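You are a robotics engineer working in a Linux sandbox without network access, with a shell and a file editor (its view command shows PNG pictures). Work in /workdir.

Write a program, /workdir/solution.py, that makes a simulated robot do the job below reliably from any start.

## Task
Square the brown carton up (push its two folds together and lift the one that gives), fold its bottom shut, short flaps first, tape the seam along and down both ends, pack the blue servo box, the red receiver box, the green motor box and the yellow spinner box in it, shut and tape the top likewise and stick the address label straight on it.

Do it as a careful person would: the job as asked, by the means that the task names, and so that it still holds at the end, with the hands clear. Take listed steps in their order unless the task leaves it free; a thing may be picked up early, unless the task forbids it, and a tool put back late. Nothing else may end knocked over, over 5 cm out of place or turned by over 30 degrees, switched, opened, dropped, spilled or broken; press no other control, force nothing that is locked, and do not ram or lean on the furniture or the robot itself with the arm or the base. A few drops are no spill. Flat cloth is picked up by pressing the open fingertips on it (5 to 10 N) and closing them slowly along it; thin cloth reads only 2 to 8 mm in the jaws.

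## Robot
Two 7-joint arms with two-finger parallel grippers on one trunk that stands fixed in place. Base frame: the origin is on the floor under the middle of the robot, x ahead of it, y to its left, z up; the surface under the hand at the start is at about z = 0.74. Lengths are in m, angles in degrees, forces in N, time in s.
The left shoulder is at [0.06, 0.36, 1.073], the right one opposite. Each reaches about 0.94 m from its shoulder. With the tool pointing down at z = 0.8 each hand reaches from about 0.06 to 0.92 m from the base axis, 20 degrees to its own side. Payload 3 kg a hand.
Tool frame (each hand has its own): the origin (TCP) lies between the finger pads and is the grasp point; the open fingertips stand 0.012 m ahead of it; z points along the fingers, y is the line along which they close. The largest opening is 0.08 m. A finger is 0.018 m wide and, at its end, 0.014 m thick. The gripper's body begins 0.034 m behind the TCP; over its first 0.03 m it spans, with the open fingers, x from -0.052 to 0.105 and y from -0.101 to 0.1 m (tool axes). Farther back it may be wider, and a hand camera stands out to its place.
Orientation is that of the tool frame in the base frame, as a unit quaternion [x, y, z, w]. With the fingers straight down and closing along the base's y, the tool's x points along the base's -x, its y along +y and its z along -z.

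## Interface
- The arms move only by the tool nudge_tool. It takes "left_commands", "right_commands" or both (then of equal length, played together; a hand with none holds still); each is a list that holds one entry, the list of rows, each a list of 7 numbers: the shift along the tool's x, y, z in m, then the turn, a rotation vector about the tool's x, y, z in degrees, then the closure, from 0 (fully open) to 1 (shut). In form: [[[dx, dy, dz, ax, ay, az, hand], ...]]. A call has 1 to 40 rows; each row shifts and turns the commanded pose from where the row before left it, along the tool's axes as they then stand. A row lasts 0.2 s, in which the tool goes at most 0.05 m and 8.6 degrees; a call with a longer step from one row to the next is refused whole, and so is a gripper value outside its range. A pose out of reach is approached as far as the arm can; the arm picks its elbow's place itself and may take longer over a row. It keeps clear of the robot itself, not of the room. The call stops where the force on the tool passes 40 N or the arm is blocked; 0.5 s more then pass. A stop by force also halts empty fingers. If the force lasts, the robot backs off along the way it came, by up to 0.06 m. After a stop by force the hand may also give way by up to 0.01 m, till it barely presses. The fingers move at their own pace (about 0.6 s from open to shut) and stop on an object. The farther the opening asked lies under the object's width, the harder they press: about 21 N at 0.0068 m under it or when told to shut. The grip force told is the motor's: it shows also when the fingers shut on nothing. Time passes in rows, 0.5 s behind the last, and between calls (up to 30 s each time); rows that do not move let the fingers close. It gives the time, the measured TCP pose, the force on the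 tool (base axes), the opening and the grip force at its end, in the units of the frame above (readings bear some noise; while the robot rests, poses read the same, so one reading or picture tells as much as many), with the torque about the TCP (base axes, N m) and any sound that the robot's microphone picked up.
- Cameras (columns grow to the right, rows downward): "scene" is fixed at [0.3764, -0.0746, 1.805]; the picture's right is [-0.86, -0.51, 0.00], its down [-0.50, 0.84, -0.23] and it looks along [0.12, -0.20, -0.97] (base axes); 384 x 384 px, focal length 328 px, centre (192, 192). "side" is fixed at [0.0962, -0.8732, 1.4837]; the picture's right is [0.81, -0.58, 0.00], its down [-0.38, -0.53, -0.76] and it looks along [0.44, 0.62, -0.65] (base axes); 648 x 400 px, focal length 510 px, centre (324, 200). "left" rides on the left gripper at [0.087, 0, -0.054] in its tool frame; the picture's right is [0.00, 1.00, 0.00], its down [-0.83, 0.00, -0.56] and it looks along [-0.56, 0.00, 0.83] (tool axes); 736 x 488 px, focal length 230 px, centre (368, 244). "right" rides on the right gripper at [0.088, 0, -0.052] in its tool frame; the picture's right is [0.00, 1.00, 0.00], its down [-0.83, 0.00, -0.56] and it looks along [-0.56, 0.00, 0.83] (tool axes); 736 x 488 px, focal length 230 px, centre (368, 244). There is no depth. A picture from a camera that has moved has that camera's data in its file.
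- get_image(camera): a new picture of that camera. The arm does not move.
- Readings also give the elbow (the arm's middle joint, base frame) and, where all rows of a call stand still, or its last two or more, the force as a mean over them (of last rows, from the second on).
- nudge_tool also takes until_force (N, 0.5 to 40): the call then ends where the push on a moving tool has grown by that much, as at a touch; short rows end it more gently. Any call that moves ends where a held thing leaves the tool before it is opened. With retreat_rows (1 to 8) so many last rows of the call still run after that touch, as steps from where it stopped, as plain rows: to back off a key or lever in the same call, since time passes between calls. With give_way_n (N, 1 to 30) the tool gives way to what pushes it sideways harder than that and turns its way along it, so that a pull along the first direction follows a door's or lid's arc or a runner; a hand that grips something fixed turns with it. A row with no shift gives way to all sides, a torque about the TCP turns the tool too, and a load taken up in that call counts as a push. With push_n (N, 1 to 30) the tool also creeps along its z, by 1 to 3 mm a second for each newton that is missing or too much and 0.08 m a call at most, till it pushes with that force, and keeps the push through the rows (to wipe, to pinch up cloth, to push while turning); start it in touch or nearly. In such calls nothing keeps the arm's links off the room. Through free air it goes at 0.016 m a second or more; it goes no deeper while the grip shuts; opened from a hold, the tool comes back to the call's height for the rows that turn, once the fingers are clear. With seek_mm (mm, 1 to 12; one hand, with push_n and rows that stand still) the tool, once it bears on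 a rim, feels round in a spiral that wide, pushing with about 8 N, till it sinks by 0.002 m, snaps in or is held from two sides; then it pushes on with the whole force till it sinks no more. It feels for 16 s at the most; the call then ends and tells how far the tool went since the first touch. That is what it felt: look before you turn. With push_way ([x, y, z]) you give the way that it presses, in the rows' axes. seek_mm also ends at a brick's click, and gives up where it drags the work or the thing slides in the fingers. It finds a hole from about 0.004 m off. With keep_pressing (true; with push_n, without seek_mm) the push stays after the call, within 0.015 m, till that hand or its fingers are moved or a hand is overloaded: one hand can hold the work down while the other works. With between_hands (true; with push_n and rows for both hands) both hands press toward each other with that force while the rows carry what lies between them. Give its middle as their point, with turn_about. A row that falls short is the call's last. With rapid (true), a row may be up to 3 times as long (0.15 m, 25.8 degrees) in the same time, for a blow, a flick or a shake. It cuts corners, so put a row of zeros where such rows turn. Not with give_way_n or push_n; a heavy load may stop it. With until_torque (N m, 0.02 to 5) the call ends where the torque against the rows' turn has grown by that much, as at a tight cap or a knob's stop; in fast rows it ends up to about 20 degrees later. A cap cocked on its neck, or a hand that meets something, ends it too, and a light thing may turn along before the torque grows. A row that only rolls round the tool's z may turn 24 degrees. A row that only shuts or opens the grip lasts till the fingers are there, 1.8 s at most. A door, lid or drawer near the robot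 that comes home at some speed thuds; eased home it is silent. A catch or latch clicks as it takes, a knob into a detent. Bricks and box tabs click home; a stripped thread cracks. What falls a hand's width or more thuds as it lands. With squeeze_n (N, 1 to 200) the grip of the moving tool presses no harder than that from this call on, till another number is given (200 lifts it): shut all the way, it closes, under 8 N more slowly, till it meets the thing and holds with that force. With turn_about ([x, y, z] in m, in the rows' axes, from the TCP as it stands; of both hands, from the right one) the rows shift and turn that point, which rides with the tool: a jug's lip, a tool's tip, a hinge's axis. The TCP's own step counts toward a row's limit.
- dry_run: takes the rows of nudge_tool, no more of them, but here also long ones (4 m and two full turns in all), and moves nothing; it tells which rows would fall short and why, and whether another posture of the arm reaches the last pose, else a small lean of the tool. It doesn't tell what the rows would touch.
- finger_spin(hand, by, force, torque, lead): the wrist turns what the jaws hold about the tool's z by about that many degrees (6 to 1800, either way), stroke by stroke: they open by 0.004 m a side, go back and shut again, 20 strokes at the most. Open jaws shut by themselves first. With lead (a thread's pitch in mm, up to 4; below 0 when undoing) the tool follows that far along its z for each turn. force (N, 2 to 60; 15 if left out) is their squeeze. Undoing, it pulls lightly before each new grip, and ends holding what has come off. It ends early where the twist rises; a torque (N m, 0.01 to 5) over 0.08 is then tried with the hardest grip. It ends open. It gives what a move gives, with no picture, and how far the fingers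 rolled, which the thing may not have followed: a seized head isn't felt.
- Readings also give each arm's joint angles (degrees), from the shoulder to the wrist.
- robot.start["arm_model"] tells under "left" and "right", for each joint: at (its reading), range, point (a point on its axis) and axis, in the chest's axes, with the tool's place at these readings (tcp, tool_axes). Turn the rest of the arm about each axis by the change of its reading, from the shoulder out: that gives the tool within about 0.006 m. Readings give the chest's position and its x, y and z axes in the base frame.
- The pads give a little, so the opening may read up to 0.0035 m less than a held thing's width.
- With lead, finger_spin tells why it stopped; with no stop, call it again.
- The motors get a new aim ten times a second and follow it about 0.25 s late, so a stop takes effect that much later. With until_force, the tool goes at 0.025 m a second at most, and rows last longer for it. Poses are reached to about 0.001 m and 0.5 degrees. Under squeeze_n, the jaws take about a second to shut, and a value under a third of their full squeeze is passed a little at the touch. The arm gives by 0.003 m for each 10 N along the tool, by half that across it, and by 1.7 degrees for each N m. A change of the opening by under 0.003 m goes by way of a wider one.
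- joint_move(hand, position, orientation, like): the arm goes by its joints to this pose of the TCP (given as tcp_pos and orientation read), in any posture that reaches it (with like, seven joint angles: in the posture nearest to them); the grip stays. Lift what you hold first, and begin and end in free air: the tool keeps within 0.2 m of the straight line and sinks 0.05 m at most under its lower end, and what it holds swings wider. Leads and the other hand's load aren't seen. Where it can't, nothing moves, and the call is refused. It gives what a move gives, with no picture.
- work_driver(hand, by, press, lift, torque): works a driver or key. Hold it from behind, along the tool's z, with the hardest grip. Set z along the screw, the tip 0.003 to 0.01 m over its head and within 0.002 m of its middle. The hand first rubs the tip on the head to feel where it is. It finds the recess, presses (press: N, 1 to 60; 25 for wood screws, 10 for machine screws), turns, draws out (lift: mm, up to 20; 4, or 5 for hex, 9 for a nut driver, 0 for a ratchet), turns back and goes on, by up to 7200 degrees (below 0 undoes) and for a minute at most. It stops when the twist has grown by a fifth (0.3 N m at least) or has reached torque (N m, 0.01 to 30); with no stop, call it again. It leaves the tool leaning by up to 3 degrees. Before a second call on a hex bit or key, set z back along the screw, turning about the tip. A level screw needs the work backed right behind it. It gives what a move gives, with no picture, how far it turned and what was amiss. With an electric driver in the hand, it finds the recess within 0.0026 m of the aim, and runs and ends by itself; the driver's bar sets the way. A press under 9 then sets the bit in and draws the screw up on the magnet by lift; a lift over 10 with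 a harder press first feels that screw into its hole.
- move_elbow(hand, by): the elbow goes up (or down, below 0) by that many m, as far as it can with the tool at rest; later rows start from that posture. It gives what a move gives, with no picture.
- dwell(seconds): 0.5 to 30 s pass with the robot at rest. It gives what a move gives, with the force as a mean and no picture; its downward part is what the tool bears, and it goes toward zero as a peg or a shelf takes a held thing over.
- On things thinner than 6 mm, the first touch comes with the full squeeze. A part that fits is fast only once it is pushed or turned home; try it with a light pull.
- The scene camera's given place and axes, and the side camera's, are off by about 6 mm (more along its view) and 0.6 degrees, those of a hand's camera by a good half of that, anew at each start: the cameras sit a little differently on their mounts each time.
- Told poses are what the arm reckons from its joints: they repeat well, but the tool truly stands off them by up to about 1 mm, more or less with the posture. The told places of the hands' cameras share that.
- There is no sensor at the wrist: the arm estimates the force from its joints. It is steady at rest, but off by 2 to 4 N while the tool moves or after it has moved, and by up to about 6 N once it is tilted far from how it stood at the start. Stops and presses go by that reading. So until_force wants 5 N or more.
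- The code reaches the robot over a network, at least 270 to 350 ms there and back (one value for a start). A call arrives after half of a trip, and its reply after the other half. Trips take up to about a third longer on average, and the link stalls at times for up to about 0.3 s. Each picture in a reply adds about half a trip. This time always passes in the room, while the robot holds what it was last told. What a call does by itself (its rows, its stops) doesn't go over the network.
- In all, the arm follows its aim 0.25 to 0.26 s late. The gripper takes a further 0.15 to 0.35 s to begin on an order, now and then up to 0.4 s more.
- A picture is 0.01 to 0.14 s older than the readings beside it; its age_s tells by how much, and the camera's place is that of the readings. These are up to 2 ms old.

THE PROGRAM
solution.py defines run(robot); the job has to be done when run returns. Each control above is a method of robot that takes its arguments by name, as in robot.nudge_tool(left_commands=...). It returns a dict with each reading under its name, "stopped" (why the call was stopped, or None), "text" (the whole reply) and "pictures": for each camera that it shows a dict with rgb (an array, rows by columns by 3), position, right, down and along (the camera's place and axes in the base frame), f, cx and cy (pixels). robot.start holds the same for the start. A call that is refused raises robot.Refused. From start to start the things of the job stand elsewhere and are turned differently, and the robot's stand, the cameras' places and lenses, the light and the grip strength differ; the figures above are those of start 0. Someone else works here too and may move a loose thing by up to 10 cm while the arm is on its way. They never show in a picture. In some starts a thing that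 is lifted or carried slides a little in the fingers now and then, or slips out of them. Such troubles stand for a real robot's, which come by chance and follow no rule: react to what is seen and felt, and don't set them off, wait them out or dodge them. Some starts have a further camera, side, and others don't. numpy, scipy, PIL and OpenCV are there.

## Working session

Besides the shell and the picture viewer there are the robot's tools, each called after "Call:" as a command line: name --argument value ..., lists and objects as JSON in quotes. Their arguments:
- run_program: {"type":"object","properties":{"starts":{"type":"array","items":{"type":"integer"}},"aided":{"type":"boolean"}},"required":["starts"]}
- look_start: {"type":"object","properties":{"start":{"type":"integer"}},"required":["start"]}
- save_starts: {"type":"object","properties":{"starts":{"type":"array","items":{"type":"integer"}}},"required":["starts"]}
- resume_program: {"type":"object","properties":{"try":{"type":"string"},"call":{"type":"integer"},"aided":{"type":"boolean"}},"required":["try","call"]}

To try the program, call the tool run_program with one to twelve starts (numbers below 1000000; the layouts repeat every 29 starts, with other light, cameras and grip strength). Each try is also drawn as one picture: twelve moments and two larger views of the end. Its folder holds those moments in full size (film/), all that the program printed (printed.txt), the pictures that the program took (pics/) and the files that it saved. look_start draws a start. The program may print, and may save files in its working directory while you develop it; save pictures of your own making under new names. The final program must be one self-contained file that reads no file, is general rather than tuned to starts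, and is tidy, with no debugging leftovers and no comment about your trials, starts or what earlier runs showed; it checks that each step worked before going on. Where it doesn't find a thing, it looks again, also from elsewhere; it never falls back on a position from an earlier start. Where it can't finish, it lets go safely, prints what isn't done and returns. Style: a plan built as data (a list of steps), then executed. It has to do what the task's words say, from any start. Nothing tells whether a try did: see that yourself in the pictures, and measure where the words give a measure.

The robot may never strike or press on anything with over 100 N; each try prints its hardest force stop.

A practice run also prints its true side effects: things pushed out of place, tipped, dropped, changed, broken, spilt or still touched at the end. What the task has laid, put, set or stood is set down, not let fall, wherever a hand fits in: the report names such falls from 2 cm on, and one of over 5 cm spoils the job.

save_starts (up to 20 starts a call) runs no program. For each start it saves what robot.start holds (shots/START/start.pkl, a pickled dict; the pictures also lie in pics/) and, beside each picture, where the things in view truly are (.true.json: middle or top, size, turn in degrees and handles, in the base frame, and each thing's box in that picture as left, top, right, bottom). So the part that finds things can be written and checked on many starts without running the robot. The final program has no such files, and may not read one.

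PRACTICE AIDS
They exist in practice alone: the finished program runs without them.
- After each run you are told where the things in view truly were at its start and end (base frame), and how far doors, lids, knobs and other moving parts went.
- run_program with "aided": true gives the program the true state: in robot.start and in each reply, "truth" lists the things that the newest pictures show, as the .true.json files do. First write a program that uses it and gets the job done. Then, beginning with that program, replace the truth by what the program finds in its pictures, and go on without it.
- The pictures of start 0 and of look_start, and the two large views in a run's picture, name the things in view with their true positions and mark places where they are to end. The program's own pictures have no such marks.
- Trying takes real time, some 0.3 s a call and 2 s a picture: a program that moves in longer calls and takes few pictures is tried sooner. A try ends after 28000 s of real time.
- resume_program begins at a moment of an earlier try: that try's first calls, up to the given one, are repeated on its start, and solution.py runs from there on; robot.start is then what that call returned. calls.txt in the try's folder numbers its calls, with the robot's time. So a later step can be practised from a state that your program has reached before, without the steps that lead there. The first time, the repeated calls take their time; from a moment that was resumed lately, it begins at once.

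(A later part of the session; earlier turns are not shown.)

```bash
cd /workdir; ls; ls src dev; cat src/p1_base.py
```

```text
__pycache__
dev
pics
runs
shots
solution.py
src
start0
dev:
e1.py
e10.py
e11.py
e12.py
e13.py
e14.py
e15.py
e16.py
e17.py
e18.py
e19.py
e2.py
e20.py
e21.py
e22.py
e23.py
e24.py
e25.py
e3.py
e4.py
e5.py
e6.py
e7.py
e8.py
e8b.py
e9.py
lay.py
lib.py
map.py
mk.sh
mock.py
mont.py
pic.py

src:
p1_base.py
p2_vision.py
p3_poses.py
p4_bench.py
"""Square a flat carton up, tape its bottom, pack it, tape its top and label it.

The hands' cameras find each thing by fitting its outline. Every motion is laid out in the
frame of the thing that it works on; the places of work are chosen for reach and clearance.
PLAN, at the end, lists the steps. Each step looks, acts and checks, and is tried again if
its check fails.
"""
import itertools
import math

import cv2
import numpy as np
from scipy.optimize import least_squares
from scipy.spatial import cKDTree
from scipy.spatial.transform import Rotation

X, Y, Z = np.eye(3)
HANDS = ("left", "right")
SHOULDER = {"left": np.array([0.06, 0.36, 1.073]), "right": np.array([0.06, -0.36, 1.073])}
TABLE = 0.74

# The carton: half length and width to the walls' middles, and heights over its middle.
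LENGTH, WIDTH, HEIGHT, CARD, FLAP = 0.1067, 0.0767, 0.0505, 0.002, 0.075
SHORT_HINGE = 0.047
ON_FLAPS, ON_BOTTOM = TABLE + HEIGHT + FLAP + 0.0005, TABLE + HEIGHT + 0.0015
FLOOR = TABLE + 0.007
TUBE = HEIGHT + FLAP

BOXES = {
    "blue": (0.045, 0.060, 0.028),
    "red": (0.042, 0.065, 0.024),
    "green": (0.048, 0.055, 0.040),
    "yellow": (0.040, 0.055, 0.036),
}

# The label and its feeder, about the label's middle, x pointing into the feeder.
LABEL, LABEL_Z = (0.114, 0.076), TABLE + 0.075
FEEDER = ((-0.026, -0.059, TABLE), (0.082, 0.059, TABLE + 0.072))

# The tape gun as it lies on its side, about its roller, x pointing away from the handle.
GUN_Z, ROLLER = TABLE + 0.029, 0.012
GUN_GRASP = np.array([-0.187, 0.033, -0.004])
GUN_ROLL, ROLL = np.array([-0.105, 0.06]), 0.0535
GUN_HANDLE = ((-0.2935, 0.0233, GUN_Z - 0.016), (-0.1655, 0.0432, GUN_Z + 0.015))


class Trouble(Exception):
    """A motion or a check failed."""


def require(condition, complaint):
    if not condition:
        raise Trouble(complaint)


# ---------------------------------------------------------------- geometry
# A pose is (position, rotation matrix). A site is (x, y, yaw in degrees) on the table.

def vec(*values):
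    return np.array(values, float)


def unit(v):
    return np.asarray(v, float) / np.linalg.norm(v)


def sin(degrees):
    return math.sin(math.radians(degrees))


def cos(degrees):
    return math.cos(math.radians(degrees))


def wrap(degrees, period=360):
    return (degrees + period / 2) % period - period / 2


def spin(rotation_vector):
    return cv2.Rodrigues(np.array(rotation_vector, float))[0]


def turn(axis, degrees):
    return spin(unit(axis) * math.radians(degrees))


def between(first, second):
    """The rotation vector from one orientation to another, in the first one's axes."""
    return Rotation.from_matrix(first.T @ second).as_rotvec()


def frame(z, x):
    z = unit(z)
    x = unit(x - z * np.dot(x, z))
    return np.column_stack([x, np.cross(z, x), z])


DOWN = frame(-Z, -X)


def lean(toward, degrees, camera_side):
    """Fingers down, but pointing so many degrees toward a level direction."""
    return turn(np.cross(toward, Z), degrees) @ frame(-Z, camera_side)


def at(site, points):
    """Points of a site's frame in the base frame."""
    return np.asarray(points) @ turn(Z, site[2]).T + vec(site[0], site[1], 0)


def placed(site, poses):
    return [(at(site, p), turn(Z, site[2]) @ R) for p, R in poses]


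def beside(site, x, y, yaw=0.0):
    return vec(*at(site, (x, y, 0))[:2], site[2] + yaw)


def moved(pose, shift):
    return pose[0] + shift, pose[1]


def ramp(start, end, pace):
    """Even steps from start to end, both included."""
    return np.linspace(start, end, max(1, math.ceil(abs(end - start) / pace)) + 1)


def swing_twist(hand, pose):
    """An orientation as a tilt and a turn about the vertical, on the side that the wrist can take."""
    p, R = pose
    axis = np.cross(-Z, R[:, 2])
    swing = axis * math.atan2(np.linalg.norm(axis), -R[2, 2]) / max(np.linalg.norm(axis), 1e-9)
    level = spin(-swing) @ R @ DOWN.T
    middle = wrist_middle(hand, pose)
    return swing, middle + wrap(math.degrees(math.atan2(level[1, 0], level[0, 0])) - middle)


def wrist_middle(hand, pose):
    x, y, _ = pose[0] - 0.21 * pose[1][:, 2] - SHOULDER[hand]
    return math.degrees(math.atan2(y, x)) + 45


def blend(hand, first, last, count=10):
    (swing0, twist0), (swing1, twist1) = swing_twist(hand, first), swing_twist(hand, last)
    return [(first[0] + (last[0] - first[0]) * k,
             spin(swing0 + (swing1 - swing0) * k) @ turn(Z, twist0 + (twist1 - twist0) * k) @ DOWN)
            for k in np.linspace(0, 1, count + 1)]


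def strain(hand, p, R):
    """By how much poses lie beyond the arm's easy reach, or too near its shoulder."""
    along = R[..., 2]
    wrist = p - 0.2104 * along - SHOULDER[hand]
    distance = np.linalg.norm(wrist, axis=-1)
    ahead = np.sum(wrist * along, axis=-1)
    stretch = np.hypot(ahead, np.sqrt(np.maximum(distance ** 2 - ahead ** 2, 0)) - 0.088)
    return np.maximum(stretch - 0.69, 0.28 - distance)


# ---------------------------------------------------------------- clearance

def lattice(low, high, pitch=0.022):
    return np.array(list(itertools.product(*(ramp(a, b, pitch) for a, b in zip(low, high)))))


def ring(radius, z, count=12):
    return np.array([(radius * cos(a), radius * sin(a), z) for a in np.arange(count) * 360 / count])


HAND_BODY = np.vstack([
    lattice((-0.017, -0.104, -0.1), (0.017, 0.104, -0.035), 0.035),
    lattice((-0.032, -0.06, -0.1), (0.032, 0.06, -0.035), 0.04),
    lattice((-0.055, -0.016, -0.083), (-0.032, 0.016, -0.047), 0.04),
    [(x, y, z) for x, z in ((0.098, -0.048), (0.113, -0.071), (0.09, -0.086), (0.07, -0.06)) for y in (-0.014, 0.014)],
    ring(0.045, -0.11), ring(0.07, -0.15), ring(0.055, -0.2), ring(0.055, -0.26),
])


def hand_points(pose, opening=0.0):
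    fingers = [(x, side * (opening / 2 + out), z) for x in (-0.009, 0.009) for side in (-1, 1)
               for out, z in ((0, 0.012), (0.015, 0.012), (0.02, -0.012), (0.026, -0.034))]
    return np.vstack([HAND_BODY, fingers]) @ pose[1].T + pose[0]


class Solid:
    """A block that things keep clear of: its corners in the frame of a site, which may be tilted."""

    def __init__(self, site, low, high, tilt=0.0):
        self.origin, self.axes = vec(site[0], site[1], TABLE), turn(Z, site[2]) @ turn(Y, tilt)
        self.middle, self.half = (vec(*high) + low) / 2 - Z * TABLE, (vec(*high) - low) / 2

    def distance(self, points):
        over = np.abs((points - self.origin) @ self.axes - self.middle) - self.half
        return np.linalg.norm(np.maximum(over, 0), axis=-1) + np.minimum(over.max(axis=-1), 0)


def clearance(points, solids):
    """The least distance of a cloud of points, or of each in a stack of clouds, from the solids."""
    return np.min([solid.distance(points).min(axis=-1) for solid in solids], axis=0)


# ---------------------------------------------------------------- the arms

class Arms:
    """Moves the hands through poses given in the base frame."""

    def __init__(self, robot):
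        self.robot, self.reading = robot, robot.start
        self.opening = {hand: robot.start[hand + "_width"] for hand in HANDS}
        self.aim = {hand: self.pose(hand) for hand in HANDS}

    def pose(self, hand):
        return vec(*self.reading[hand + "_tcp_pos"]), Rotation.from_quat(self.reading[hand + "_orientation"]).as_matrix()

    def force(self, hand):
        return vec(*self.reading[hand + "_contact_force"])

    def width(self, hand):
        return self.reading[hand + "_width"]

    def wait(self, seconds):
        self.reading = self.robot.dwell(seconds=seconds)

    def move(self, left=None, right=None, pace=0.04, degrees=8.0, **options):
        """Go through the poses, both hands in step. Tells whether a touch ended the move."""
        ways = {hand: [self.aim[hand], *way] for hand, way in zip(HANDS, (left, right)) if way}
        rows = {hand: [] for hand in ways}
        for legs in zip(*(zip(way, way[1:]) for way in ways.values())):
            turns = [between(a[1], b[1]) for a, b in legs]
            count = math.ceil(max(1, *(np.linalg.norm(b[0] - a[0]) / pace - 1e-6 for a, b in legs),
                                  *(math.degrees(np.linalg.norm(t)) / degrees - 1e-6 for t in turns)))
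            for hand, (a, b), t in zip(ways, legs, turns):
                rows[hand] += [(a[0] + (b[0] - a[0]) * k, a[1] @ spin(t * k)) for k in np.arange(1, count + 1) / count]
        total = len(next(iter(rows.values())))
        size = math.ceil(total / math.ceil(total / 40))
        return any(self.play({hand: rows[hand][i:i + size] for hand in rows}, options) for i in range(0, total, size))

    def play(self, rows, options):
        commands = {}
        for hand, poses in rows.items():
            closure = float(np.clip(1 - self.opening[hand] / 0.08, 0, 1))
            commands[hand + "_commands"] = [[
                [*map(float, a[1].T @ (b[0] - a[0])), *map(float, np.degrees(between(a[1], b[1]))), closure]
                for a, b in zip([self.aim[hand], *poses], poses)]]
        self.reading = self.robot.nudge_tool(**commands, **options)
        stop = self.reading["stopped"] or next((s for s in self.reading["text"].split("\n") if "out of reach" in s), None)
        if stop is None:
            self.aim.update({hand: poses[-1] for hand, poses in rows.items()})
            return False
        self.aim.update({hand: self.pose(hand) for hand in (HANDS if self.reading["stopped"] else rows)})
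        require("until_force" in options and self.reading["stopped"], stop)
        return True

    def pair(self, site, pairs, **options):
        """Move both hands through (left, right) poses of a site's frame."""
        return self.move(*(placed(site, way) for way in zip(*pairs)), **options)

    def shift(self, hand, *shifts, **options):
        return self.move(**{hand: [moved(self.aim[hand], s) for s in shifts]}, **options)

    def grip(self, hand, opening):
        self.opening[hand] = opening
        self.move(**{hand: [self.aim[hand]]})
        return self.width(hand)

    def travel(self, ceiling, left=None, right=None, **options):
        """Rise till the whole hand is over the ceiling, cross over, and sink to the pose."""
        ways = {}
        for hand, goal in zip(HANDS, (left, right)):
            if goal is not None:
                way = blend(hand, self.aim[hand], goal)
                ways[hand] = [moved(pose, Z * max(0.0, ceiling - hand_points(pose)[:, 2].min())) for pose in way] + [goal]
        self.move(**ways, **{"pace": 0.048, "degrees": 8.4, **options})

    def swing(self, hand, pose, like):
        """Go by the joints, into the posture nearest to the given one."""
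        self.reading = self.robot.joint_move(hand=hand, position=list(map(float, pose[0])), like=like,
                                             orientation=list(map(float, Rotation.from_matrix(pose[1]).as_quat())))
        self.aim[hand] = self.pose(hand)
        require(not self.reading["stopped"], self.reading["stopped"])
```

```bash
cd /workdir; cat src/p2_vision.py
```

```text
# ---------------------------------------------------------------- seeing

CAMERA_AT, CAMERA_AXES = vec(0.087, 0, -0.053), frame(vec(-0.561, 0, 0.828), Y)


def view(eye, target, azimuth):
    """The hand's pose that aims its camera at the target, the picture's right along the azimuth."""
    R = frame(vec(*target) - eye, vec(cos(azimuth), sin(azimuth), 0)) @ CAMERA_AXES.T
    return vec(*eye) - R @ CAMERA_AT, R


def rise(values, low, high):
    return np.clip((values - low) / (high - low), 0, 1)


def log_colours(rgb):
    red, green, blue = np.moveaxis(np.log(rgb + 4), -1, 0)
    return np.stack([red - green, green - blue, (red + green + blue) / 3], -1)


def brown(a, b):
    return (0.53 * a + 0.85 * b) * rise(np.abs(0.85 * a - 0.53 * b), 0.3, 0.15)


def unprinted(image):
    return cv2.morphologyEx(np.ascontiguousarray(image), cv2.MORPH_CLOSE, np.ones((7, 7)))


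# How much a colour (red-green, green-blue, light; relative to the table) looks like each thing.
TONES = {
    "card": lambda a, b, light: rise(brown(a, b), 0.07, 0.35) * rise(brown(a, b), 0.8, 0.6),
    "tape": lambda a, b, light: rise(brown(a, b), 0.42, 0.62),
    "table": lambda a, b, light: rise(np.abs(brown(a, b) - 0.15), 0.07, 0.13) * rise(light, -0.8, -0.45),
    "blue": lambda a, b, light: rise(np.minimum(-b, 0.1 - a), 0.05, 0.35),
    "red": lambda a, b, light: rise(a - np.abs(b - 0.12), 0.1, 0.6),
    "green": lambda a, b, light: rise(np.minimum(-a, b + 0.1), 0.05, 0.32),
    "yellow": lambda a, b, light: rise(np.minimum(b - 1.4 * a, b + 2 * a - 0.3), 0.08, 0.4),
    "gun": lambda a, b, light: rise(a + 0.2 * b, 0.27, 0.5),
    "dark": lambda a, b, light: rise(light, -0.25, -0.8) * rise(np.hypot(a, b), 0.3, 0.18),
    "paper": lambda a, b, light: unprinted(rise(light, -0.6, 0.3) * rise(np.hypot(a, b), 0.32, 0.1)),
    "light": lambda a, b, light: light,
    "mat": lambda a, b, light: -a,
}


class Picture:
    """What a hand's camera saw, and from where."""

    def __init__(self, hand, shot, opening, mount):
        self.hand, self.rgb = hand, np.asarray(shot["rgb"], np.float32)
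        self.told = vec(*shot["position"]), np.column_stack([shot["right"], shot["down"], shot["along"]])
        self.focal, self.centre = shot["f"], vec(shot["cx"], shot["cy"]) - 0.5
        self.colour, self.tones = None, {}
        self.correct(mount)
        self.free = np.ones(self.rgb.shape[:2], np.uint8)
        fingers = [[(x, side * (opening / 2 + out), z) for x, outs, z in ((0.011, (-0.003, 0.02), 0.015), (0.015, (0, 0.032), -0.034))
                    for out in outs] + [(-0.011, side * (opening / 2 - 0.003), 0.015)] for side in (-1, 1)]
        for part in fingers + [block((-0.05, -0.12, -0.06), (0.034, 0.12, -0.034))]:
            corners = self.told[0] + (np.array(part) - CAMERA_AT) @ CAMERA_AXES @ self.told[1].T
            cv2.fillConvexPoly(self.free, cv2.convexHull(self.project(corners).astype(np.int32)), 0)

    def correct(self, mount):
        """Apply the camera's offset and turn on its mount, both in its own axes."""
        self.eye, self.axes = self.told[0] + self.told[1] @ mount[:3], self.told[1] @ spin(mount[3:])

    def project(self, points):
        local = (points - self.eye) @ self.axes
        return np.clip(self.centre + self.focal * local[..., :2] / np.maximum(local[..., 2:], 0.005), -5000, 5000)

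    def rays(self, pixels):
        rays = np.concatenate([(pixels - self.centre) / self.focal, np.ones(pixels.shape[:-1] + (1,))], -1) @ self.axes.T
        return rays / np.linalg.norm(rays, axis=-1, keepdims=True)

    def table_colours(self):
        """Log colours of the pixels that look at the middle of the table, as (red-green, green-blue, light)."""
        pixels = self.project(plane(np.arange(0.45, 0.8, 0.006), np.arange(-0.8, 0.0, 0.006), TABLE))
        return log_colours(self.read(self.rgb, pixels)[self.read(self.free, pixels) > 0])

    def balance(self, cast):
        """Take all colours relative to the table's."""
        seen = self.table_colours()
        grey = seen[np.abs(seen[:, :2] - cast).max(axis=1) < 0.05, 2]
        light = np.percentile(grey, 65) if len(grey) > 30 else math.log(180)
        self.colour = log_colours(cv2.GaussianBlur(self.rgb, (0, 0), 0.6)) - np.float32([*cast, light])

    def tone(self, kind):
        if kind not in self.tones:
            self.tones[kind] = np.ascontiguousarray(TONES[kind](*np.moveaxis(self.colour, -1, 0)), np.float32)
        return self.tones[kind]

    @staticmethod
    def read(image, pixels):
        flat = pixels.reshape(-1, 2).astype(np.float32)
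        padded = np.pad(flat, ((0, -len(flat) % 1024), (0, 0))).reshape(-1, 1024, 2)
        values = cv2.remap(image, padded, None, cv2.INTER_LINEAR, borderValue=0).reshape(-1, *image.shape[2:])
        return values[:len(flat)].reshape(pixels.shape[:-1] + image.shape[2:])


def plane(xs, ys, z):
    return np.stack(np.broadcast_arrays(xs[:, None], ys[None, :], z), -1)


def match_features(pictures):
    """Pixels that show the same spot in two pictures: (first, second, its pixels, the other's)."""
    pitch, low, sift = 0.001, vec(0.25, -1.0), cv2.SIFT_create(2500, contrastThreshold=0.02)
    grid, features = plane(np.arange(low[0], 1.1, pitch), np.arange(low[1], 0.45, pitch), TABLE + 0.03), []
    for picture in pictures:
        pixels = picture.project(grid)
        grey = picture.read(picture.rgb.mean(axis=2), pixels).astype(np.uint8)
        usable = (picture.read(picture.free, pixels) > 0) & (np.linalg.norm(grid - picture.eye, axis=-1) < 0.6)
        keys, codes = sift.detectAndCompute(grey, cv2.erode(usable.astype(np.uint8), np.ones((13, 13))))
        spots = np.array([(low[0] + key.pt[1] * pitch, low[1] + key.pt[0] * pitch, TABLE + 0.03) for key in keys])
        features.append((picture.project(spots), codes) if len(keys) > 1 else None)
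    matches = []
    for i, j in itertools.combinations(range(len(pictures)), 2):
        if features[i] and features[j]:
            good = [(a.queryIdx, a.trainIdx) for a, b in cv2.BFMatcher().knnMatch(features[i][1], features[j][1], k=2)
                    if a.distance < 0.75 * b.distance]
            if good:
                first, second = np.array(good).T
                matches.append((pictures[i], pictures[j], features[i][0][first], features[j][0][second]))
    return matches


def calibrate(pictures):
    """How each camera sits on its mount: so that the rays to the same spots meet."""
    matches = match_features(pictures)
    spread = np.tile(vec(0.003, 0.003, 0.003, 0.006, 0.006, 0.006), 2)

    def misses(mounts):
        for picture in pictures:
            picture.correct(mounts.reshape(2, 6)[HANDS.index(picture.hand)])
        gaps = [np.zeros(0)]
        for first, second, here, there in matches:
            across = np.cross(first.rays(here), second.rays(there))
            gaps.append(across @ (second.eye - first.eye) / np.linalg.norm(across, axis=1))
        return np.concatenate(gaps)

    mounts = np.zeros(12)
    for tolerance in (0.005, 0.002, 0.001, 0.0006):
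        near = np.abs(misses(mounts)) < 3 * tolerance
        mounts = least_squares(lambda m: np.concatenate([misses(m)[near] / tolerance, m / spread]),
                               mounts, x_scale=spread, loss="soft_l1").x
    return dict(zip(HANDS, mounts.reshape(2, 6)))


def table_cast(pictures):
    """The grey table's colour in these pictures of one camera."""
    seen = np.vstack([picture.table_colours() for picture in pictures])
    seen = seen[(np.abs(seen[:, :2]).max(axis=1) < 0.25) & (seen[:, 2] > np.percentile(seen[:, 2], 40)), :2]
    cast = np.median(seen, axis=0)
    return np.median(seen[np.abs(seen - cast).max(axis=1) < 0.06], axis=0)


def sample(pictures, kind, points, doubt=0.0):
    """The mean tone that the pictures show at the points."""
    total, count = 0.25 * doubt, doubt + 1e-6
    for picture in pictures:
        pixels = picture.project(points)
        seen = picture.read(picture.free, pixels)
        total, count = total + seen * picture.read(picture.tone(kind), pixels), count + seen
    return total / count


def table_edges(pictures):
    """The x of the table's front edge and the y where the green mat with the cloths begins."""
    xs, ys = np.arange(0.2, 0.6, 0.002), np.arange(-0.2, 0.3, 0.002)
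    table = sample(pictures, "table", plane(xs, np.arange(-0.7, -0.1, 0.01), TABLE))
    front = xs[4 + np.argmax(np.median(table[8:] - table[:-8], axis=1))]
    green = sample(pictures, "mat", plane(np.arange(front + 0.03, front + 0.4, 0.01), ys, TABLE))
    return front, ys[4 + np.argmax(np.median(green[:, 8:] - green[:, :-8], axis=0))]


def leaflet_foot(pictures):
    """The x at which the leaning leaflet stands: there the pictures agree on its drawings."""
    sheet = plane(np.arange(0.01, 0.13, 0.003), np.arange(-0.7, -0.25, 0.003), 0.0) @ turn(Y, -60).T + Z * TABLE

    def agreement(x):
        total, own = 0, 0
        for picture in pictures:
            pixels = picture.project(sheet + X * x)
            light = picture.read(picture.tone("light"), pixels)
            detail = np.clip(light - cv2.blur(light, (7, 7)), -0.2, 0.2)
            detail *= cv2.erode(picture.read(picture.free, pixels), np.ones((7, 7)))
            total, own = total + detail, own + detail ** 2
        return np.mean(total ** 2 - own)

    return max(np.arange(0.7, 1.05, 0.004), key=agreement)


# Shapes: each is a list of convex pieces, given by their corners in the frame of the thing's site.

def block(low, high):
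    return np.array(list(itertools.product(*zip(low, high))), float)


def box_shape(size):
    return [block((-size[0] / 2, -size[1] / 2, TABLE), (size[0] / 2, size[1] / 2, TABLE + size[2]))]


def tube_shape(angle):
    """The carton lying on a long wall, about that wall's middle, its short walls raised to the angle."""
    top = (0.15 * sin(angle) + 0.005) * Z - 0.15 * cos(angle) * Y
    bases = [block((-x, -y, TABLE), (x, y, TABLE))[::2]
             for x, y in ((HEIGHT, 0.105 + 0.0035 * sin(angle)), (TUBE, 0.102 + 0.0055 * sin(angle)))]
    return [np.vstack([base, base + top]) for base in bases]


def upright_shape(middle, near, far, right, left, skew=0.0):
    """The standing carton with its four upper flaps at these angles."""
    pieces = [block((-LENGTH - CARD, -WIDTH - CARD, TABLE), (LENGTH + CARD, WIDTH + CARD, middle + HEIGHT))]
    for inward, angle in ((X, near), (-X, far), (Y, right), (-Y, left)):
        half, rise_by, span = (LENGTH, SHORT_HINGE, WIDTH) if inward[0] else (WIDTH, HEIGHT, LENGTH)
        axes = np.array([Z * cos(angle) + inward * sin(angle), np.cross(Z, inward), Z * sin(angle) - inward * cos(angle)])
        flap = block((0, 0.003 - span, -0.0015), (FLAP, span - 0.003, 0.0015))
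        pieces.append(flap @ axes + Z * (middle + rise_by) - inward * half)
    return [piece + np.outer(piece[:, 1] * sin(skew), X) for piece in pieces]


def gun_shape():
    return [np.vstack([ring(ROLL, GUN_Z + z, 20) for z in (-0.023, 0.023)]) + vec(*GUN_ROLL, 0), block(*GUN_HANDLE)]


def feeder_shape():
    return [block(*FEEDER)]


def label_shape(z=LABEL_Z - 0.001):
    x, y = LABEL[0] / 2 + 0.0007, LABEL[1] / 2 + 0.0007
    return [block((-x, -y, z), (x, y, z))[::2]]


def standing(shape):
    """A model that takes a site, followed by the shape's own parameters."""
    return lambda values: [at(values[:3], piece) for piece in shape(*values[3:])]


def silhouette(picture, pieces):
    mask = np.zeros(picture.free.shape, np.uint8)
    for piece in pieces:
        cv2.fillConvexPoly(mask, cv2.convexHull(np.round(picture.project(piece) * 16).astype(np.int32)), 1, shift=4)
    return mask


def overlap(pictures, kind, pieces):
    """Grows with each pixel of the right tone that the pieces cover, and falls with each other one."""
    masks = [silhouette(picture, pieces) & picture.free for picture in pictures]
    return sum((cv2.mean(picture.tone(kind), mask)[0] - 0.5) * cv2.countNonZero(mask) for picture, mask in zip(pictures, masks))


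def outline(picture, pieces, reach):
    """Points of the pieces' outline: their weights over the corners, their normals, and how far out the tone ends."""
    corners, spots, first = picture.project(np.vstack(pieces)), [], 0
    for piece in pieces:
        hull = first + cv2.convexHull(corners[first:first + len(piece)].astype(np.float32), returnPoints=False)[:, 0]
        for a, b in zip(hull, np.roll(hull, -1)):
            count = min(int(np.linalg.norm(corners[b] - corners[a]) / 4 + 0.3), 60)
            spots += [(a, b, (k + 0.5) / count) for k in range(count)]
        first += len(piece)
    a, b, share = np.array(spots or [(0, 1, 0.5)]).T
    weights = np.eye(len(corners))[a.astype(int)] * (1 - share[:, None]) + np.eye(len(corners))[b.astype(int)] * share[:, None]
    points, along = weights @ corners, corners[b.astype(int)] - corners[a.astype(int)]
    normals = along[:, ::-1] * (1, -1) / (np.linalg.norm(along, axis=1, keepdims=True) + 1e-9)
    keep = picture.read(silhouette(picture, pieces), points + 3 * normals) == 0
    for offset in (-reach - 2, reach + 2):
        keep &= picture.read(picture.free, points + offset * normals) > 0
    return weights[keep], normals[keep], points[keep]


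def tone_edges(picture, kind, points, normals, reach):
    """How far along each normal the tone falls off, and whether it does so clearly."""
    offsets = np.arange(-reach - 1.5, reach + 1.6, 0.5)
    tone = picture.read(picture.tone(kind), points[:, None] + offsets[:, None] * normals[:, None])
    fall, offsets = tone[:, :-6] - tone[:, 6:], offsets[3:-3]
    peak = np.argmax(fall * (1 - 0.4 * np.abs(offsets) / reach), axis=1)
    near = np.maximum(fall, 0) ** 2 * (np.abs(offsets - offsets[peak, None]) <= 2)
    return near @ offsets / (near.sum(axis=1) + 1e-9), fall[np.arange(len(fall)), peak] > 0.22


def fit(pictures, kind, model, guess, spread, reaches=(12, 8, 5, 4, 3, 3)):
    """Move a model till its outline lies on the tone's edges. Gives its parameters and the share that agrees."""
    values, spread, support = vec(*guess), vec(*spread), 0.0
    for reach in reaches:
        pieces = model(values)
        shapes = np.array([np.vstack(pieces)] + [np.vstack(model(values + 0.01 * step)) for step in np.diag(spread)])
        slopes, gaps, clear = [np.zeros((0, len(values)))], [np.zeros(0)], [np.zeros(0, bool)]
        for picture in pictures:
            weights, normals, points = outline(picture, pieces, reach)
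            if len(points):
                outward = np.sum(weights @ picture.project(shapes) * normals, axis=-1)
                slopes.append((outward[1:] - outward[0]).T / 0.01)
                for found, more in zip((gaps, clear), tone_edges(picture, kind, points, normals, reach)):
                    found.append(more)
        slopes, gaps, clear = np.vstack(slopes), np.concatenate(gaps), np.concatenate(clear)
        step = np.zeros(len(values))
        for _ in range(6):
            trust = slopes.T * clear / (1 + ((gaps - slopes @ step) / (0.3 * reach)) ** 2) ** 2
            step = np.linalg.solve(trust @ slopes + 9 * np.eye(len(values)), trust @ gaps - 9 * (values - guess) / spread)
        values = values + step * spread
        support = np.sum(clear & (np.abs(gaps - slopes @ step) < 1.6)) / max(len(gaps), 20)
    return values, support


def search(pictures, kind, pieces, yaws, region, count=1):
    """The likeliest sites of a shape within a region (x from, x to, y from, y to)."""
    pitch, border = 0.005, 66
    xs, ys = (np.arange(low - border * pitch, high + border * pitch, pitch) for low, high in (region[:2], region[2:]))
    points = np.vstack([piece.mean(axis=0) + k * (piece - piece.mean(axis=0)) for piece in pieces for k in (0.92, 0.6)]
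                       + [piece.mean(axis=0) + 0.92 * ((a + b) / 2 - piece.mean(axis=0))
                          for piece in pieces if len(piece) <= 8 for a, b in itertools.combinations(piece, 2)])
    levels = np.round(points[:, 2], 2)
    maps = {z: sample(pictures, kind, plane(xs, ys, z), doubt=0.5) for z in set(levels)}
    scores = np.zeros((len(yaws), len(xs) - 2 * border, len(ys) - 2 * border))
    for score, yaw in zip(scores, yaws):
        for (i, j), z in zip(np.round((points @ turn(Z, yaw).T)[:, :2] / pitch).astype(int) + border, levels):
            score += maps[z][i:i + score.shape[0], j:j + score.shape[1]]
    sites = []
    for _ in range(count):
        k, i, j = np.unravel_index(np.argmax(scores), scores.shape)
        sites.append(vec(xs[i + border], ys[j + border], yaws[k]))
        scores[:, max(i - 8, 0):i + 9, max(j - 8, 0):j + 9] = 0
    return sites
```

```bash
cd /workdir; cat src/p3_poses.py; cat src/p4_bench.py
```

```text
# ---------------------------------------------------------------- the hands' poses at their work

def fingertip(point, push, R):
    """The pose at which the shut fingertips just touch, at the point, a face that they push."""
    across = np.abs(R.T @ push)
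    return point - 0.012 * R[:, 2] - push * (0.008 * across[0] + 0.014 * across[1]), R


def backstop(inward, tilt, up=0.0):
    """Lying carton: the left fingertips on the table, against the left fold."""
    R = lean(-Y, tilt, Y)
    return vec(0, 0.105 - inward, TABLE + 0.0005 + 0.016 * sin(tilt) + up) + R @ vec(0.008, 0, -0.012), R


def lifter(angle, inward, up=0.0):
    """Lying carton: the right fingertips against the right fold, which rises about its wall's hinge."""
    R = lean(-Y, 12, -Y)
    fold = vec(0, -0.107 + inward - 0.15 * cos(angle), TABLE + 0.001 + 0.15 * sin(angle) + up)
    return fold + R @ vec(0.008, 0, -0.012), R


def bender(angle, out, tilt=30, over=0.008):
    """Lying carton: the right fingers lying on its upper right corner."""
    R = lean(-Y, tilt, -Y)
    corner = vec(0, -0.107, TABLE + 0.008) + (0.15 + out) * vec(0, -cos(angle), sin(angle))
    return corner + R @ vec(0.008, 0, over - 0.012), R


def clamp(z, half, dip, roll, x=0.0):
    """Both hands' fingertips toward each other along y. Roll 0: the cameras toward the robot; 90: up."""
    return [fingertip(vec(x, 0, z) - push * half, push, turn(np.cross(Z, push), dip) @ frame(push, turn(Y, roll) @ -X))
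            for push in (-Y, Y)]


def on_flap(middle, inward, angle, radius, R, folding=True, gap=0.0):
    """Upright carton: shut fingers against an upper flap, which stands at 0 and is shut at 90 degrees."""
    half, rise = (LENGTH, SHORT_HINGE) if inward[0] else (WIDTH, HEIGHT)
    along = Z * cos(angle) + inward * sin(angle)
    face = (Z * sin(angle) - inward * cos(angle)) * (1 if folding else -1)
    hinge = Z * (middle + rise) - inward * half + face * (CARD + gap)
    p, _ = fingertip(hinge + along * radius, -face, R)
    edge = R.T @ (hinge + along * FLAP - p)
    if edge[2] < 0.012:
        flank = unit(R.T @ -face * (1, 1, 0) + 1e-9)
        p = p - R @ flank * max(0.0, 0.008 * abs(flank[0]) + 0.014 * abs(flank[1]) - edge @ flank)
    return p, R


def on_short_flaps(angle, up=0.0):
    """Bottom up, the length across the robot: one finger of each open hand on a short flap."""
    poses = []
    for inward in (-X, X):
        R = lean(inward, 18, Y)
        along, face = Z * cos(angle) + inward * sin(angle), Z * sin(angle) - inward * cos(angle)
        point = Z * (ON_FLAPS + SHORT_HINGE + up) - inward * LENGTH + along * np.interp(angle, (0, 90), (0.06, 0.04))
        sideways = R[:, 1] * np.sign(R[:, 1] @ inward)
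        poses.append((point + face * (CARD + 0.007 * abs(sideways @ face)) - 0.012 * R[:, 2] - 0.047 * sideways, R))
    return poses


def on_long_flaps(middle, angle, gap=0.0):
    radius, tilt = np.interp(angle, (0, 60), (0.06, 0.045)), np.interp(angle, (-60, -40), (50, 30))
    return [on_flap(middle, inward, angle, radius, lean(inward, tilt, -inward), gap=gap) for inward in (-Y, Y)]


def in_long_flaps(angle, gap=0.0):
    radius, tilt = np.interp(angle, (-125, -60), (0.045, 0.06)), np.interp(angle, (-125, -60), (10, 25))
    return [on_flap(ON_BOTTOM, inward, angle, radius, lean(inward, tilt, -inward), False, gap) for inward in (-Y, Y)]


def on_short_flap(inward, angle, folding=True, gap=0.0):
    """Top up: the right fingers against one short flap."""
    radius = np.interp(angle, (0, 90), (0.058, 0.04))
    return on_flap(ON_BOTTOM, inward, angle, radius, lean(Y, 8, -Y), folding, gap)


def on_rim(up):
    """Top up: the left fingers on the left wall, holding the carton down."""
    return fingertip(vec(0, WIDTH, ON_BOTTOM + HEIGHT + CARD + up), -Z, lean(-Y, 35, Y))


def over_seam(top, up):
    """The open left fingers, one on each long flap, near the robot's end."""
    return fingertip(vec(-0.058, 0, top + up), -Z, turn(Z, -40) @ turn(Y, -30) @ DOWN)


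def beside_seam(top, up, out=0.0):
    return fingertip(vec(0, 0.058 + out, top + up), -Z, lean(-Y, 50, Y))


def with_gun(roller, axes):
    return roller + axes @ GUN_GRASP, axes @ DOWN


def taping(x, z, pitch):
    """The right hand with the gun's roller at (x, z) over the seam; the handle rises at the pitch."""
    forward, upward = vec(cos(pitch), 0, -sin(pitch)), vec(sin(pitch), 0, cos(pitch))
    return with_gun(vec(x, 0, z), np.column_stack([forward, upward, -Y]))


def in_carton(side, offset, z):
    """The right hand with a box at one side of the carton, its camera raised over that side's rim."""
    return vec(0, side * offset, z), frame(-Z, side * Y) @ turn(Y, 22)


def at_label(camera_side, ahead=0.0, up=0.0):
    """The right hand with the label's free end between its fingers, one over and one under it."""
    R = frame(X - Z, camera_side * Y)
    return vec(0.014 - LABEL[0] / 2 + ahead, 0, LABEL_Z + up) - 0.012 * R[:, 2], R


LABEL_END = vec(-0.045, -0.03, ON_BOTTOM + HEIGHT + CARD)


def laying(angle, camera_side):
    """The right hand with the label's far end on the carton, the label rising at the angle."""
    return LABEL_END + 0.1136 * vec(cos(angle), 0, sin(angle)), frame(vec(-cos(35), 0, -sin(35)), -camera_side * Y)


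def on_label(along, up):
    return fingertip(LABEL_END + vec(along, 0.02, up), -Z, turn(Z, -60) @ turn(Y, -48) @ DOWN)


# ---------------------------------------------------------------- where to work

def filled(pieces):
    """Points all over the pieces."""
    return np.vstack([a + (b - a) * np.linspace(0, 1, 2 + int(np.linalg.norm(b - a) / 0.025))[:, None]
                      for piece in pieces for a, b in itertools.combinations(piece, 2)])


def thinned(points, pitch=0.012):
    return points[np.unique(np.round(points / pitch), axis=0, return_index=True)[1]]


class Stage:
    """The room that the hands and the carton need at one place of work, in the carton's frame."""

    def __init__(self, wish, footing, pieces, pairs=(), left=(), right=()):
        self.wish, self.footing = vec(*wish), footing
        self.poses = {"left": [*left, *(pair[0] for pair in pairs)], "right": [*right, *(pair[1] for pair in pairs)]}
        points = np.vstack([filled(pieces)] + [hand_points(pose) for hand in HANDS for pose in self.poses[hand]])
        self.points = thinned(points[(points[:, 2] < TABLE + 0.11) | (points[:, 0] > 0.16)])

    def costs(self, bench, sites):
        """How unfit each of these sites, all of one yaw, is for the work."""
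        shifts, yaw = (sites * (1, 1, 0))[:, None], (0, 0, sites[0, 2])
        room = clearance(at(yaw, self.points) + shifts, bench.fixtures())
        cost = 4 * np.maximum(0.025 - room, 0) + 12 * np.maximum(0.006 - room, 0)
        for hand in HANDS:
            p, R = map(np.array, zip(*placed(yaw, self.poses[hand])))
            cost += 8 * np.maximum(strain(hand, p + shifts, R).max(axis=1), 0)
        cost += 4 * np.maximum(bench.front + self.footing - sites[:, 0], 0)
        return cost + np.linalg.norm((sites - self.wish) * (0.5, 1, 0.002), axis=1)

    def cost(self, bench, site):
        return self.costs(bench, vec(*site[:3])[None])[0]

    def best_site(self, bench, extra=lambda sites: 0):
        grids = [self.wish + plane(ramp(-0.09, 0.09, 0.01), ramp(-0.09, 0.06, 0.01), yaw).reshape(-1, 3) for yaw in (-10, -5, 0, 5, 10)]
        return np.vstack(grids)[np.argmin(np.concatenate([self.costs(bench, sites) + extra(sites) for sites in grids]))]


def tape_poses(top):
    return [taping(LENGTH + 0.022, top - 0.055, 112), taping(LENGTH, top, 110), taping(-LENGTH - 0.01, top, 20),
            taping(-LENGTH - 0.01, top - 0.055, 20), taping(-LENGTH - 0.05, top - 0.055, 55)]


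def stages():
    """The places where the carton is opened, where its bottom is shut, where it is packed, and labelled."""
    high, low = ON_FLAPS + HEIGHT + CARD, ON_BOTTOM + HEIGHT + CARD
    return {
        "lying": Stage((0.53, -0.32, 0), 0.09, tube_shape(2) + tube_shape(90) + tube_shape(135),
                       [(backstop(-0.012, 8), lifter(0, -0.012)), (backstop(0, 28), bender(135, 0)),
                        clamp(TABLE + 0.108, LENGTH + 0.03, 35, 0), clamp(TABLE + 0.108, LENGTH, 35, 0)]),
        "bottom up": Stage((0.565, -0.31, 0), 0.115, [np.vstack([ring(0.135, z) for z in (TABLE, high)])],
                           [clamp(ON_FLAPS, LENGTH + 0.03, 15, 90), placed((0, 0, 90), on_short_flaps(-25)),
                            on_long_flaps(ON_FLAPS, -25), clamp(ON_FLAPS - 0.015, WIDTH + 0.02, 35, -90),
                            clamp(ON_FLAPS - 0.015, WIDTH, 35, -90)],
                           [over_seam(high, 0), beside_seam(high, 0)], tape_poses(high)),
        "top up": Stage((0.545, -0.315, 0), 0.105, upright_shape(ON_BOTTOM, -60, -25, -125, -125),
                        [clamp(ON_BOTTOM + 0.015, WIDTH + out, 28, 90) for out in (0, 0.03)]
                        + [in_long_flaps(-125), on_long_flaps(ON_BOTTOM, -78)],
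                        [on_rim(0), over_seam(low, 0), beside_seam(low, 0)], tape_poses(low)),
        "label": Stage((0.535, -0.315, 0), 0.08, upright_shape(ON_BOTTOM, 90, 90, 90, 90), [],
                       [on_label(0.015, 0), on_label(0.1, 0)], [laying(angle, 1) for angle in (47, 12)]),
    }


class Box:
    def __init__(self, site, size):
        self.site, self.size = vec(*site), size

    def solid(self):
        return Solid(self.site, *box_shape(self.size)[0][[0, -1]])

    def grasp(self, quarter, tilt, askew=0):
        """The hand's pose on the box, the width that it grips, and the box's extent along the hand's x."""
        R = turn(Z, self.site[2] + 90 * quarter + askew) @ DOWN @ turn(Y, tilt)
        return (vec(*self.site[:2], TABLE + self.size[2] - 0.001), R), self.size[1 - quarter % 2], self.size[quarter % 2]


class Bench:
    """What is known of the table and the things on it."""

    def __init__(self, front, mat, leaflet):
        self.front, self.mat, self.leaflet = front, mat, leaflet
        self.feeder = self.gun = None
        self.boxes = {}

    def fixtures(self, gun=True):
        solids = [Solid((self.leaflet, 0, 0), (0, -0.8, TABLE), (0.1, -0.2, TABLE + 0.3), tilt=30), Solid(self.feeder, *FEEDER),
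                  Solid(self.feeder, (-LABEL[0] / 2, -0.046, LABEL_Z - 0.006), (LABEL[0] / 2, 0.046, LABEL_Z + 0.002))]
        if gun:
            x, y = GUN_ROLL
            solids += [Solid(self.gun, (x - a, y - b, TABLE), (x + a, y + b, GUN_Z + 0.029)) for a, b in ((0.055, 0.03), (0.03, 0.055))]
            solids += [Solid(self.gun, (-0.07, -0.013, TABLE), (0.013, 0.03, GUN_Z + 0.029)), Solid(self.gun, *GUN_HANDLE)]
        return solids

    def others(self, name):
        return [box.solid() for other, box in self.boxes.items() if other != name]

    def best_grasp(self, box, solids, tilts):
        """The grasp with most room and easiest reach: (shortfall, quarter turns, tilt, askew)."""
        cloths, ranked = Solid((0, self.mat, 0), (0, 0.025, TABLE), (1.2, 0.5, TABLE + 0.085)), []
        for quarter, tilt, askew in itertools.product(range(4), tilts, (0, -12, 12)):
            pose, width, _ = box.grasp(quarter, tilt, askew)
            points = hand_points(pose, min(width + 0.022, 0.08))
            points = np.vstack([points, points + Z * 0.03])
            twist = abs(swing_twist("right", pose)[1] - wrist_middle("right", pose))
            shortfall = (max(0.005 - clearance(points, solids), 0) + max(strain("right", *pose) - 0.012, 0)
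                         + max(twist - 150, 0) * 0.002 + 0.1 * max(-clearance(points, [cloths]) - 0.01, 0))
            wish = (max(0.015 - clearance(points, solids + [cloths]), 0) * 0.1 + 2e-5 * (abs(tilt - tilts[0]) + 4 * abs(askew))
                    + 0.02 * width + 3e-6 * twist)
            ranked.append((shortfall + wish, shortfall, quarter, tilt, askew))
        return min(ranked)[1:]

    def slide(self, start, goal):
        """The sites through which the flat carton is best pushed from one site to another."""
        points, fixtures = thinned(filled(tube_shape(2))), self.fixtures()
        first, last = beside(start, 0, -0.075), beside(goal, 0, -0.075)
        ways = [np.vstack([np.linspace(first, first + (last - first) * shares + vec(*detour, 0), 7),
                           np.linspace(first + (last - first) * shares + vec(*detour, 0), last, 7)[1:]])
                for shares in ((0.5, 0.5, 0.5), (0.7, 0.7, 0.1), (0.1, 0.1, 0.9), (1, 0, 0.5), (0, 1, 0.5))
                for detour in ((0, 0), (-0.025, 0), (0, 0.02), (0, -0.02))]

        def cost(way):
            room = clearance(np.array([at(beside(site, 0, 0.075), points) for site in way]), fixtures)
            return np.sum(np.maximum(0.015 - room, 0)) + 0.05 * np.linalg.norm(np.diff(way[:, :2], axis=0), axis=1).sum()

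        return [beside(site, 0, 0.075) for site in min(ways, key=cost)]

    def spot_for(self, name, grasp, busy, carton):
        """A site to put a box down, out of the busy points, from which it can be packed later."""
        box, (quarter, tilt, askew) = self.boxes[name], grasp
        solids = self.fixtures() + self.others(name)
        grid = plane(ramp(self.front + 0.04, 0.84, 0.015), ramp(-0.78, self.mat - 0.04, 0.015), TABLE + 0.02).reshape(-1, 3)
        room = np.minimum(clearance(grid[:, None], solids), cKDTree(busy[:, :2]).query(grid[:, :2])[0])
        costs = 6 * np.maximum(0.06 - room, 0) + 0.3 * np.linalg.norm(grid[:, :2] - box.site[:2], axis=1)
        ranked = []
        for index in np.argsort(costs)[:60]:
            for heading in (0, 90, 180, -90):
                moved_box = Box((*grid[index, :2], heading - 90 * quarter), box.size)
                pose, width, _ = moved_box.grasp(quarter, tilt)
                shortfall = (max(0.008 - clearance(hand_points(pose, width + 0.015), solids), 0) + max(strain("right", *pose) - 0.01, 0)
                             + max(0.014 - clearance(busy, [moved_box.solid()]), 0)
                             + max(0.012 - clearance(filled(box_shape(box.size)) @ turn(Z, moved_box.site[2]).T + grid[index] * (1, 1, 0), solids), 0))
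                ranked.append((costs[index] + 30 * shortfall + 1e-4 * abs(wrap(moved_box.site[2] - box.site[2])), moved_box))
        ranked = sorted(ranked, key=lambda entry: entry[0])[:12]
        return min(ranked, key=lambda entry: entry[0] + 20 * self.best_grasp(entry[1], solids + carton, PACKING_TILTS)[0])[1]


PACKING_TILTS, ANY_TILTS = (22, 12, 30), (10, 0, 22, -12, 34)
```

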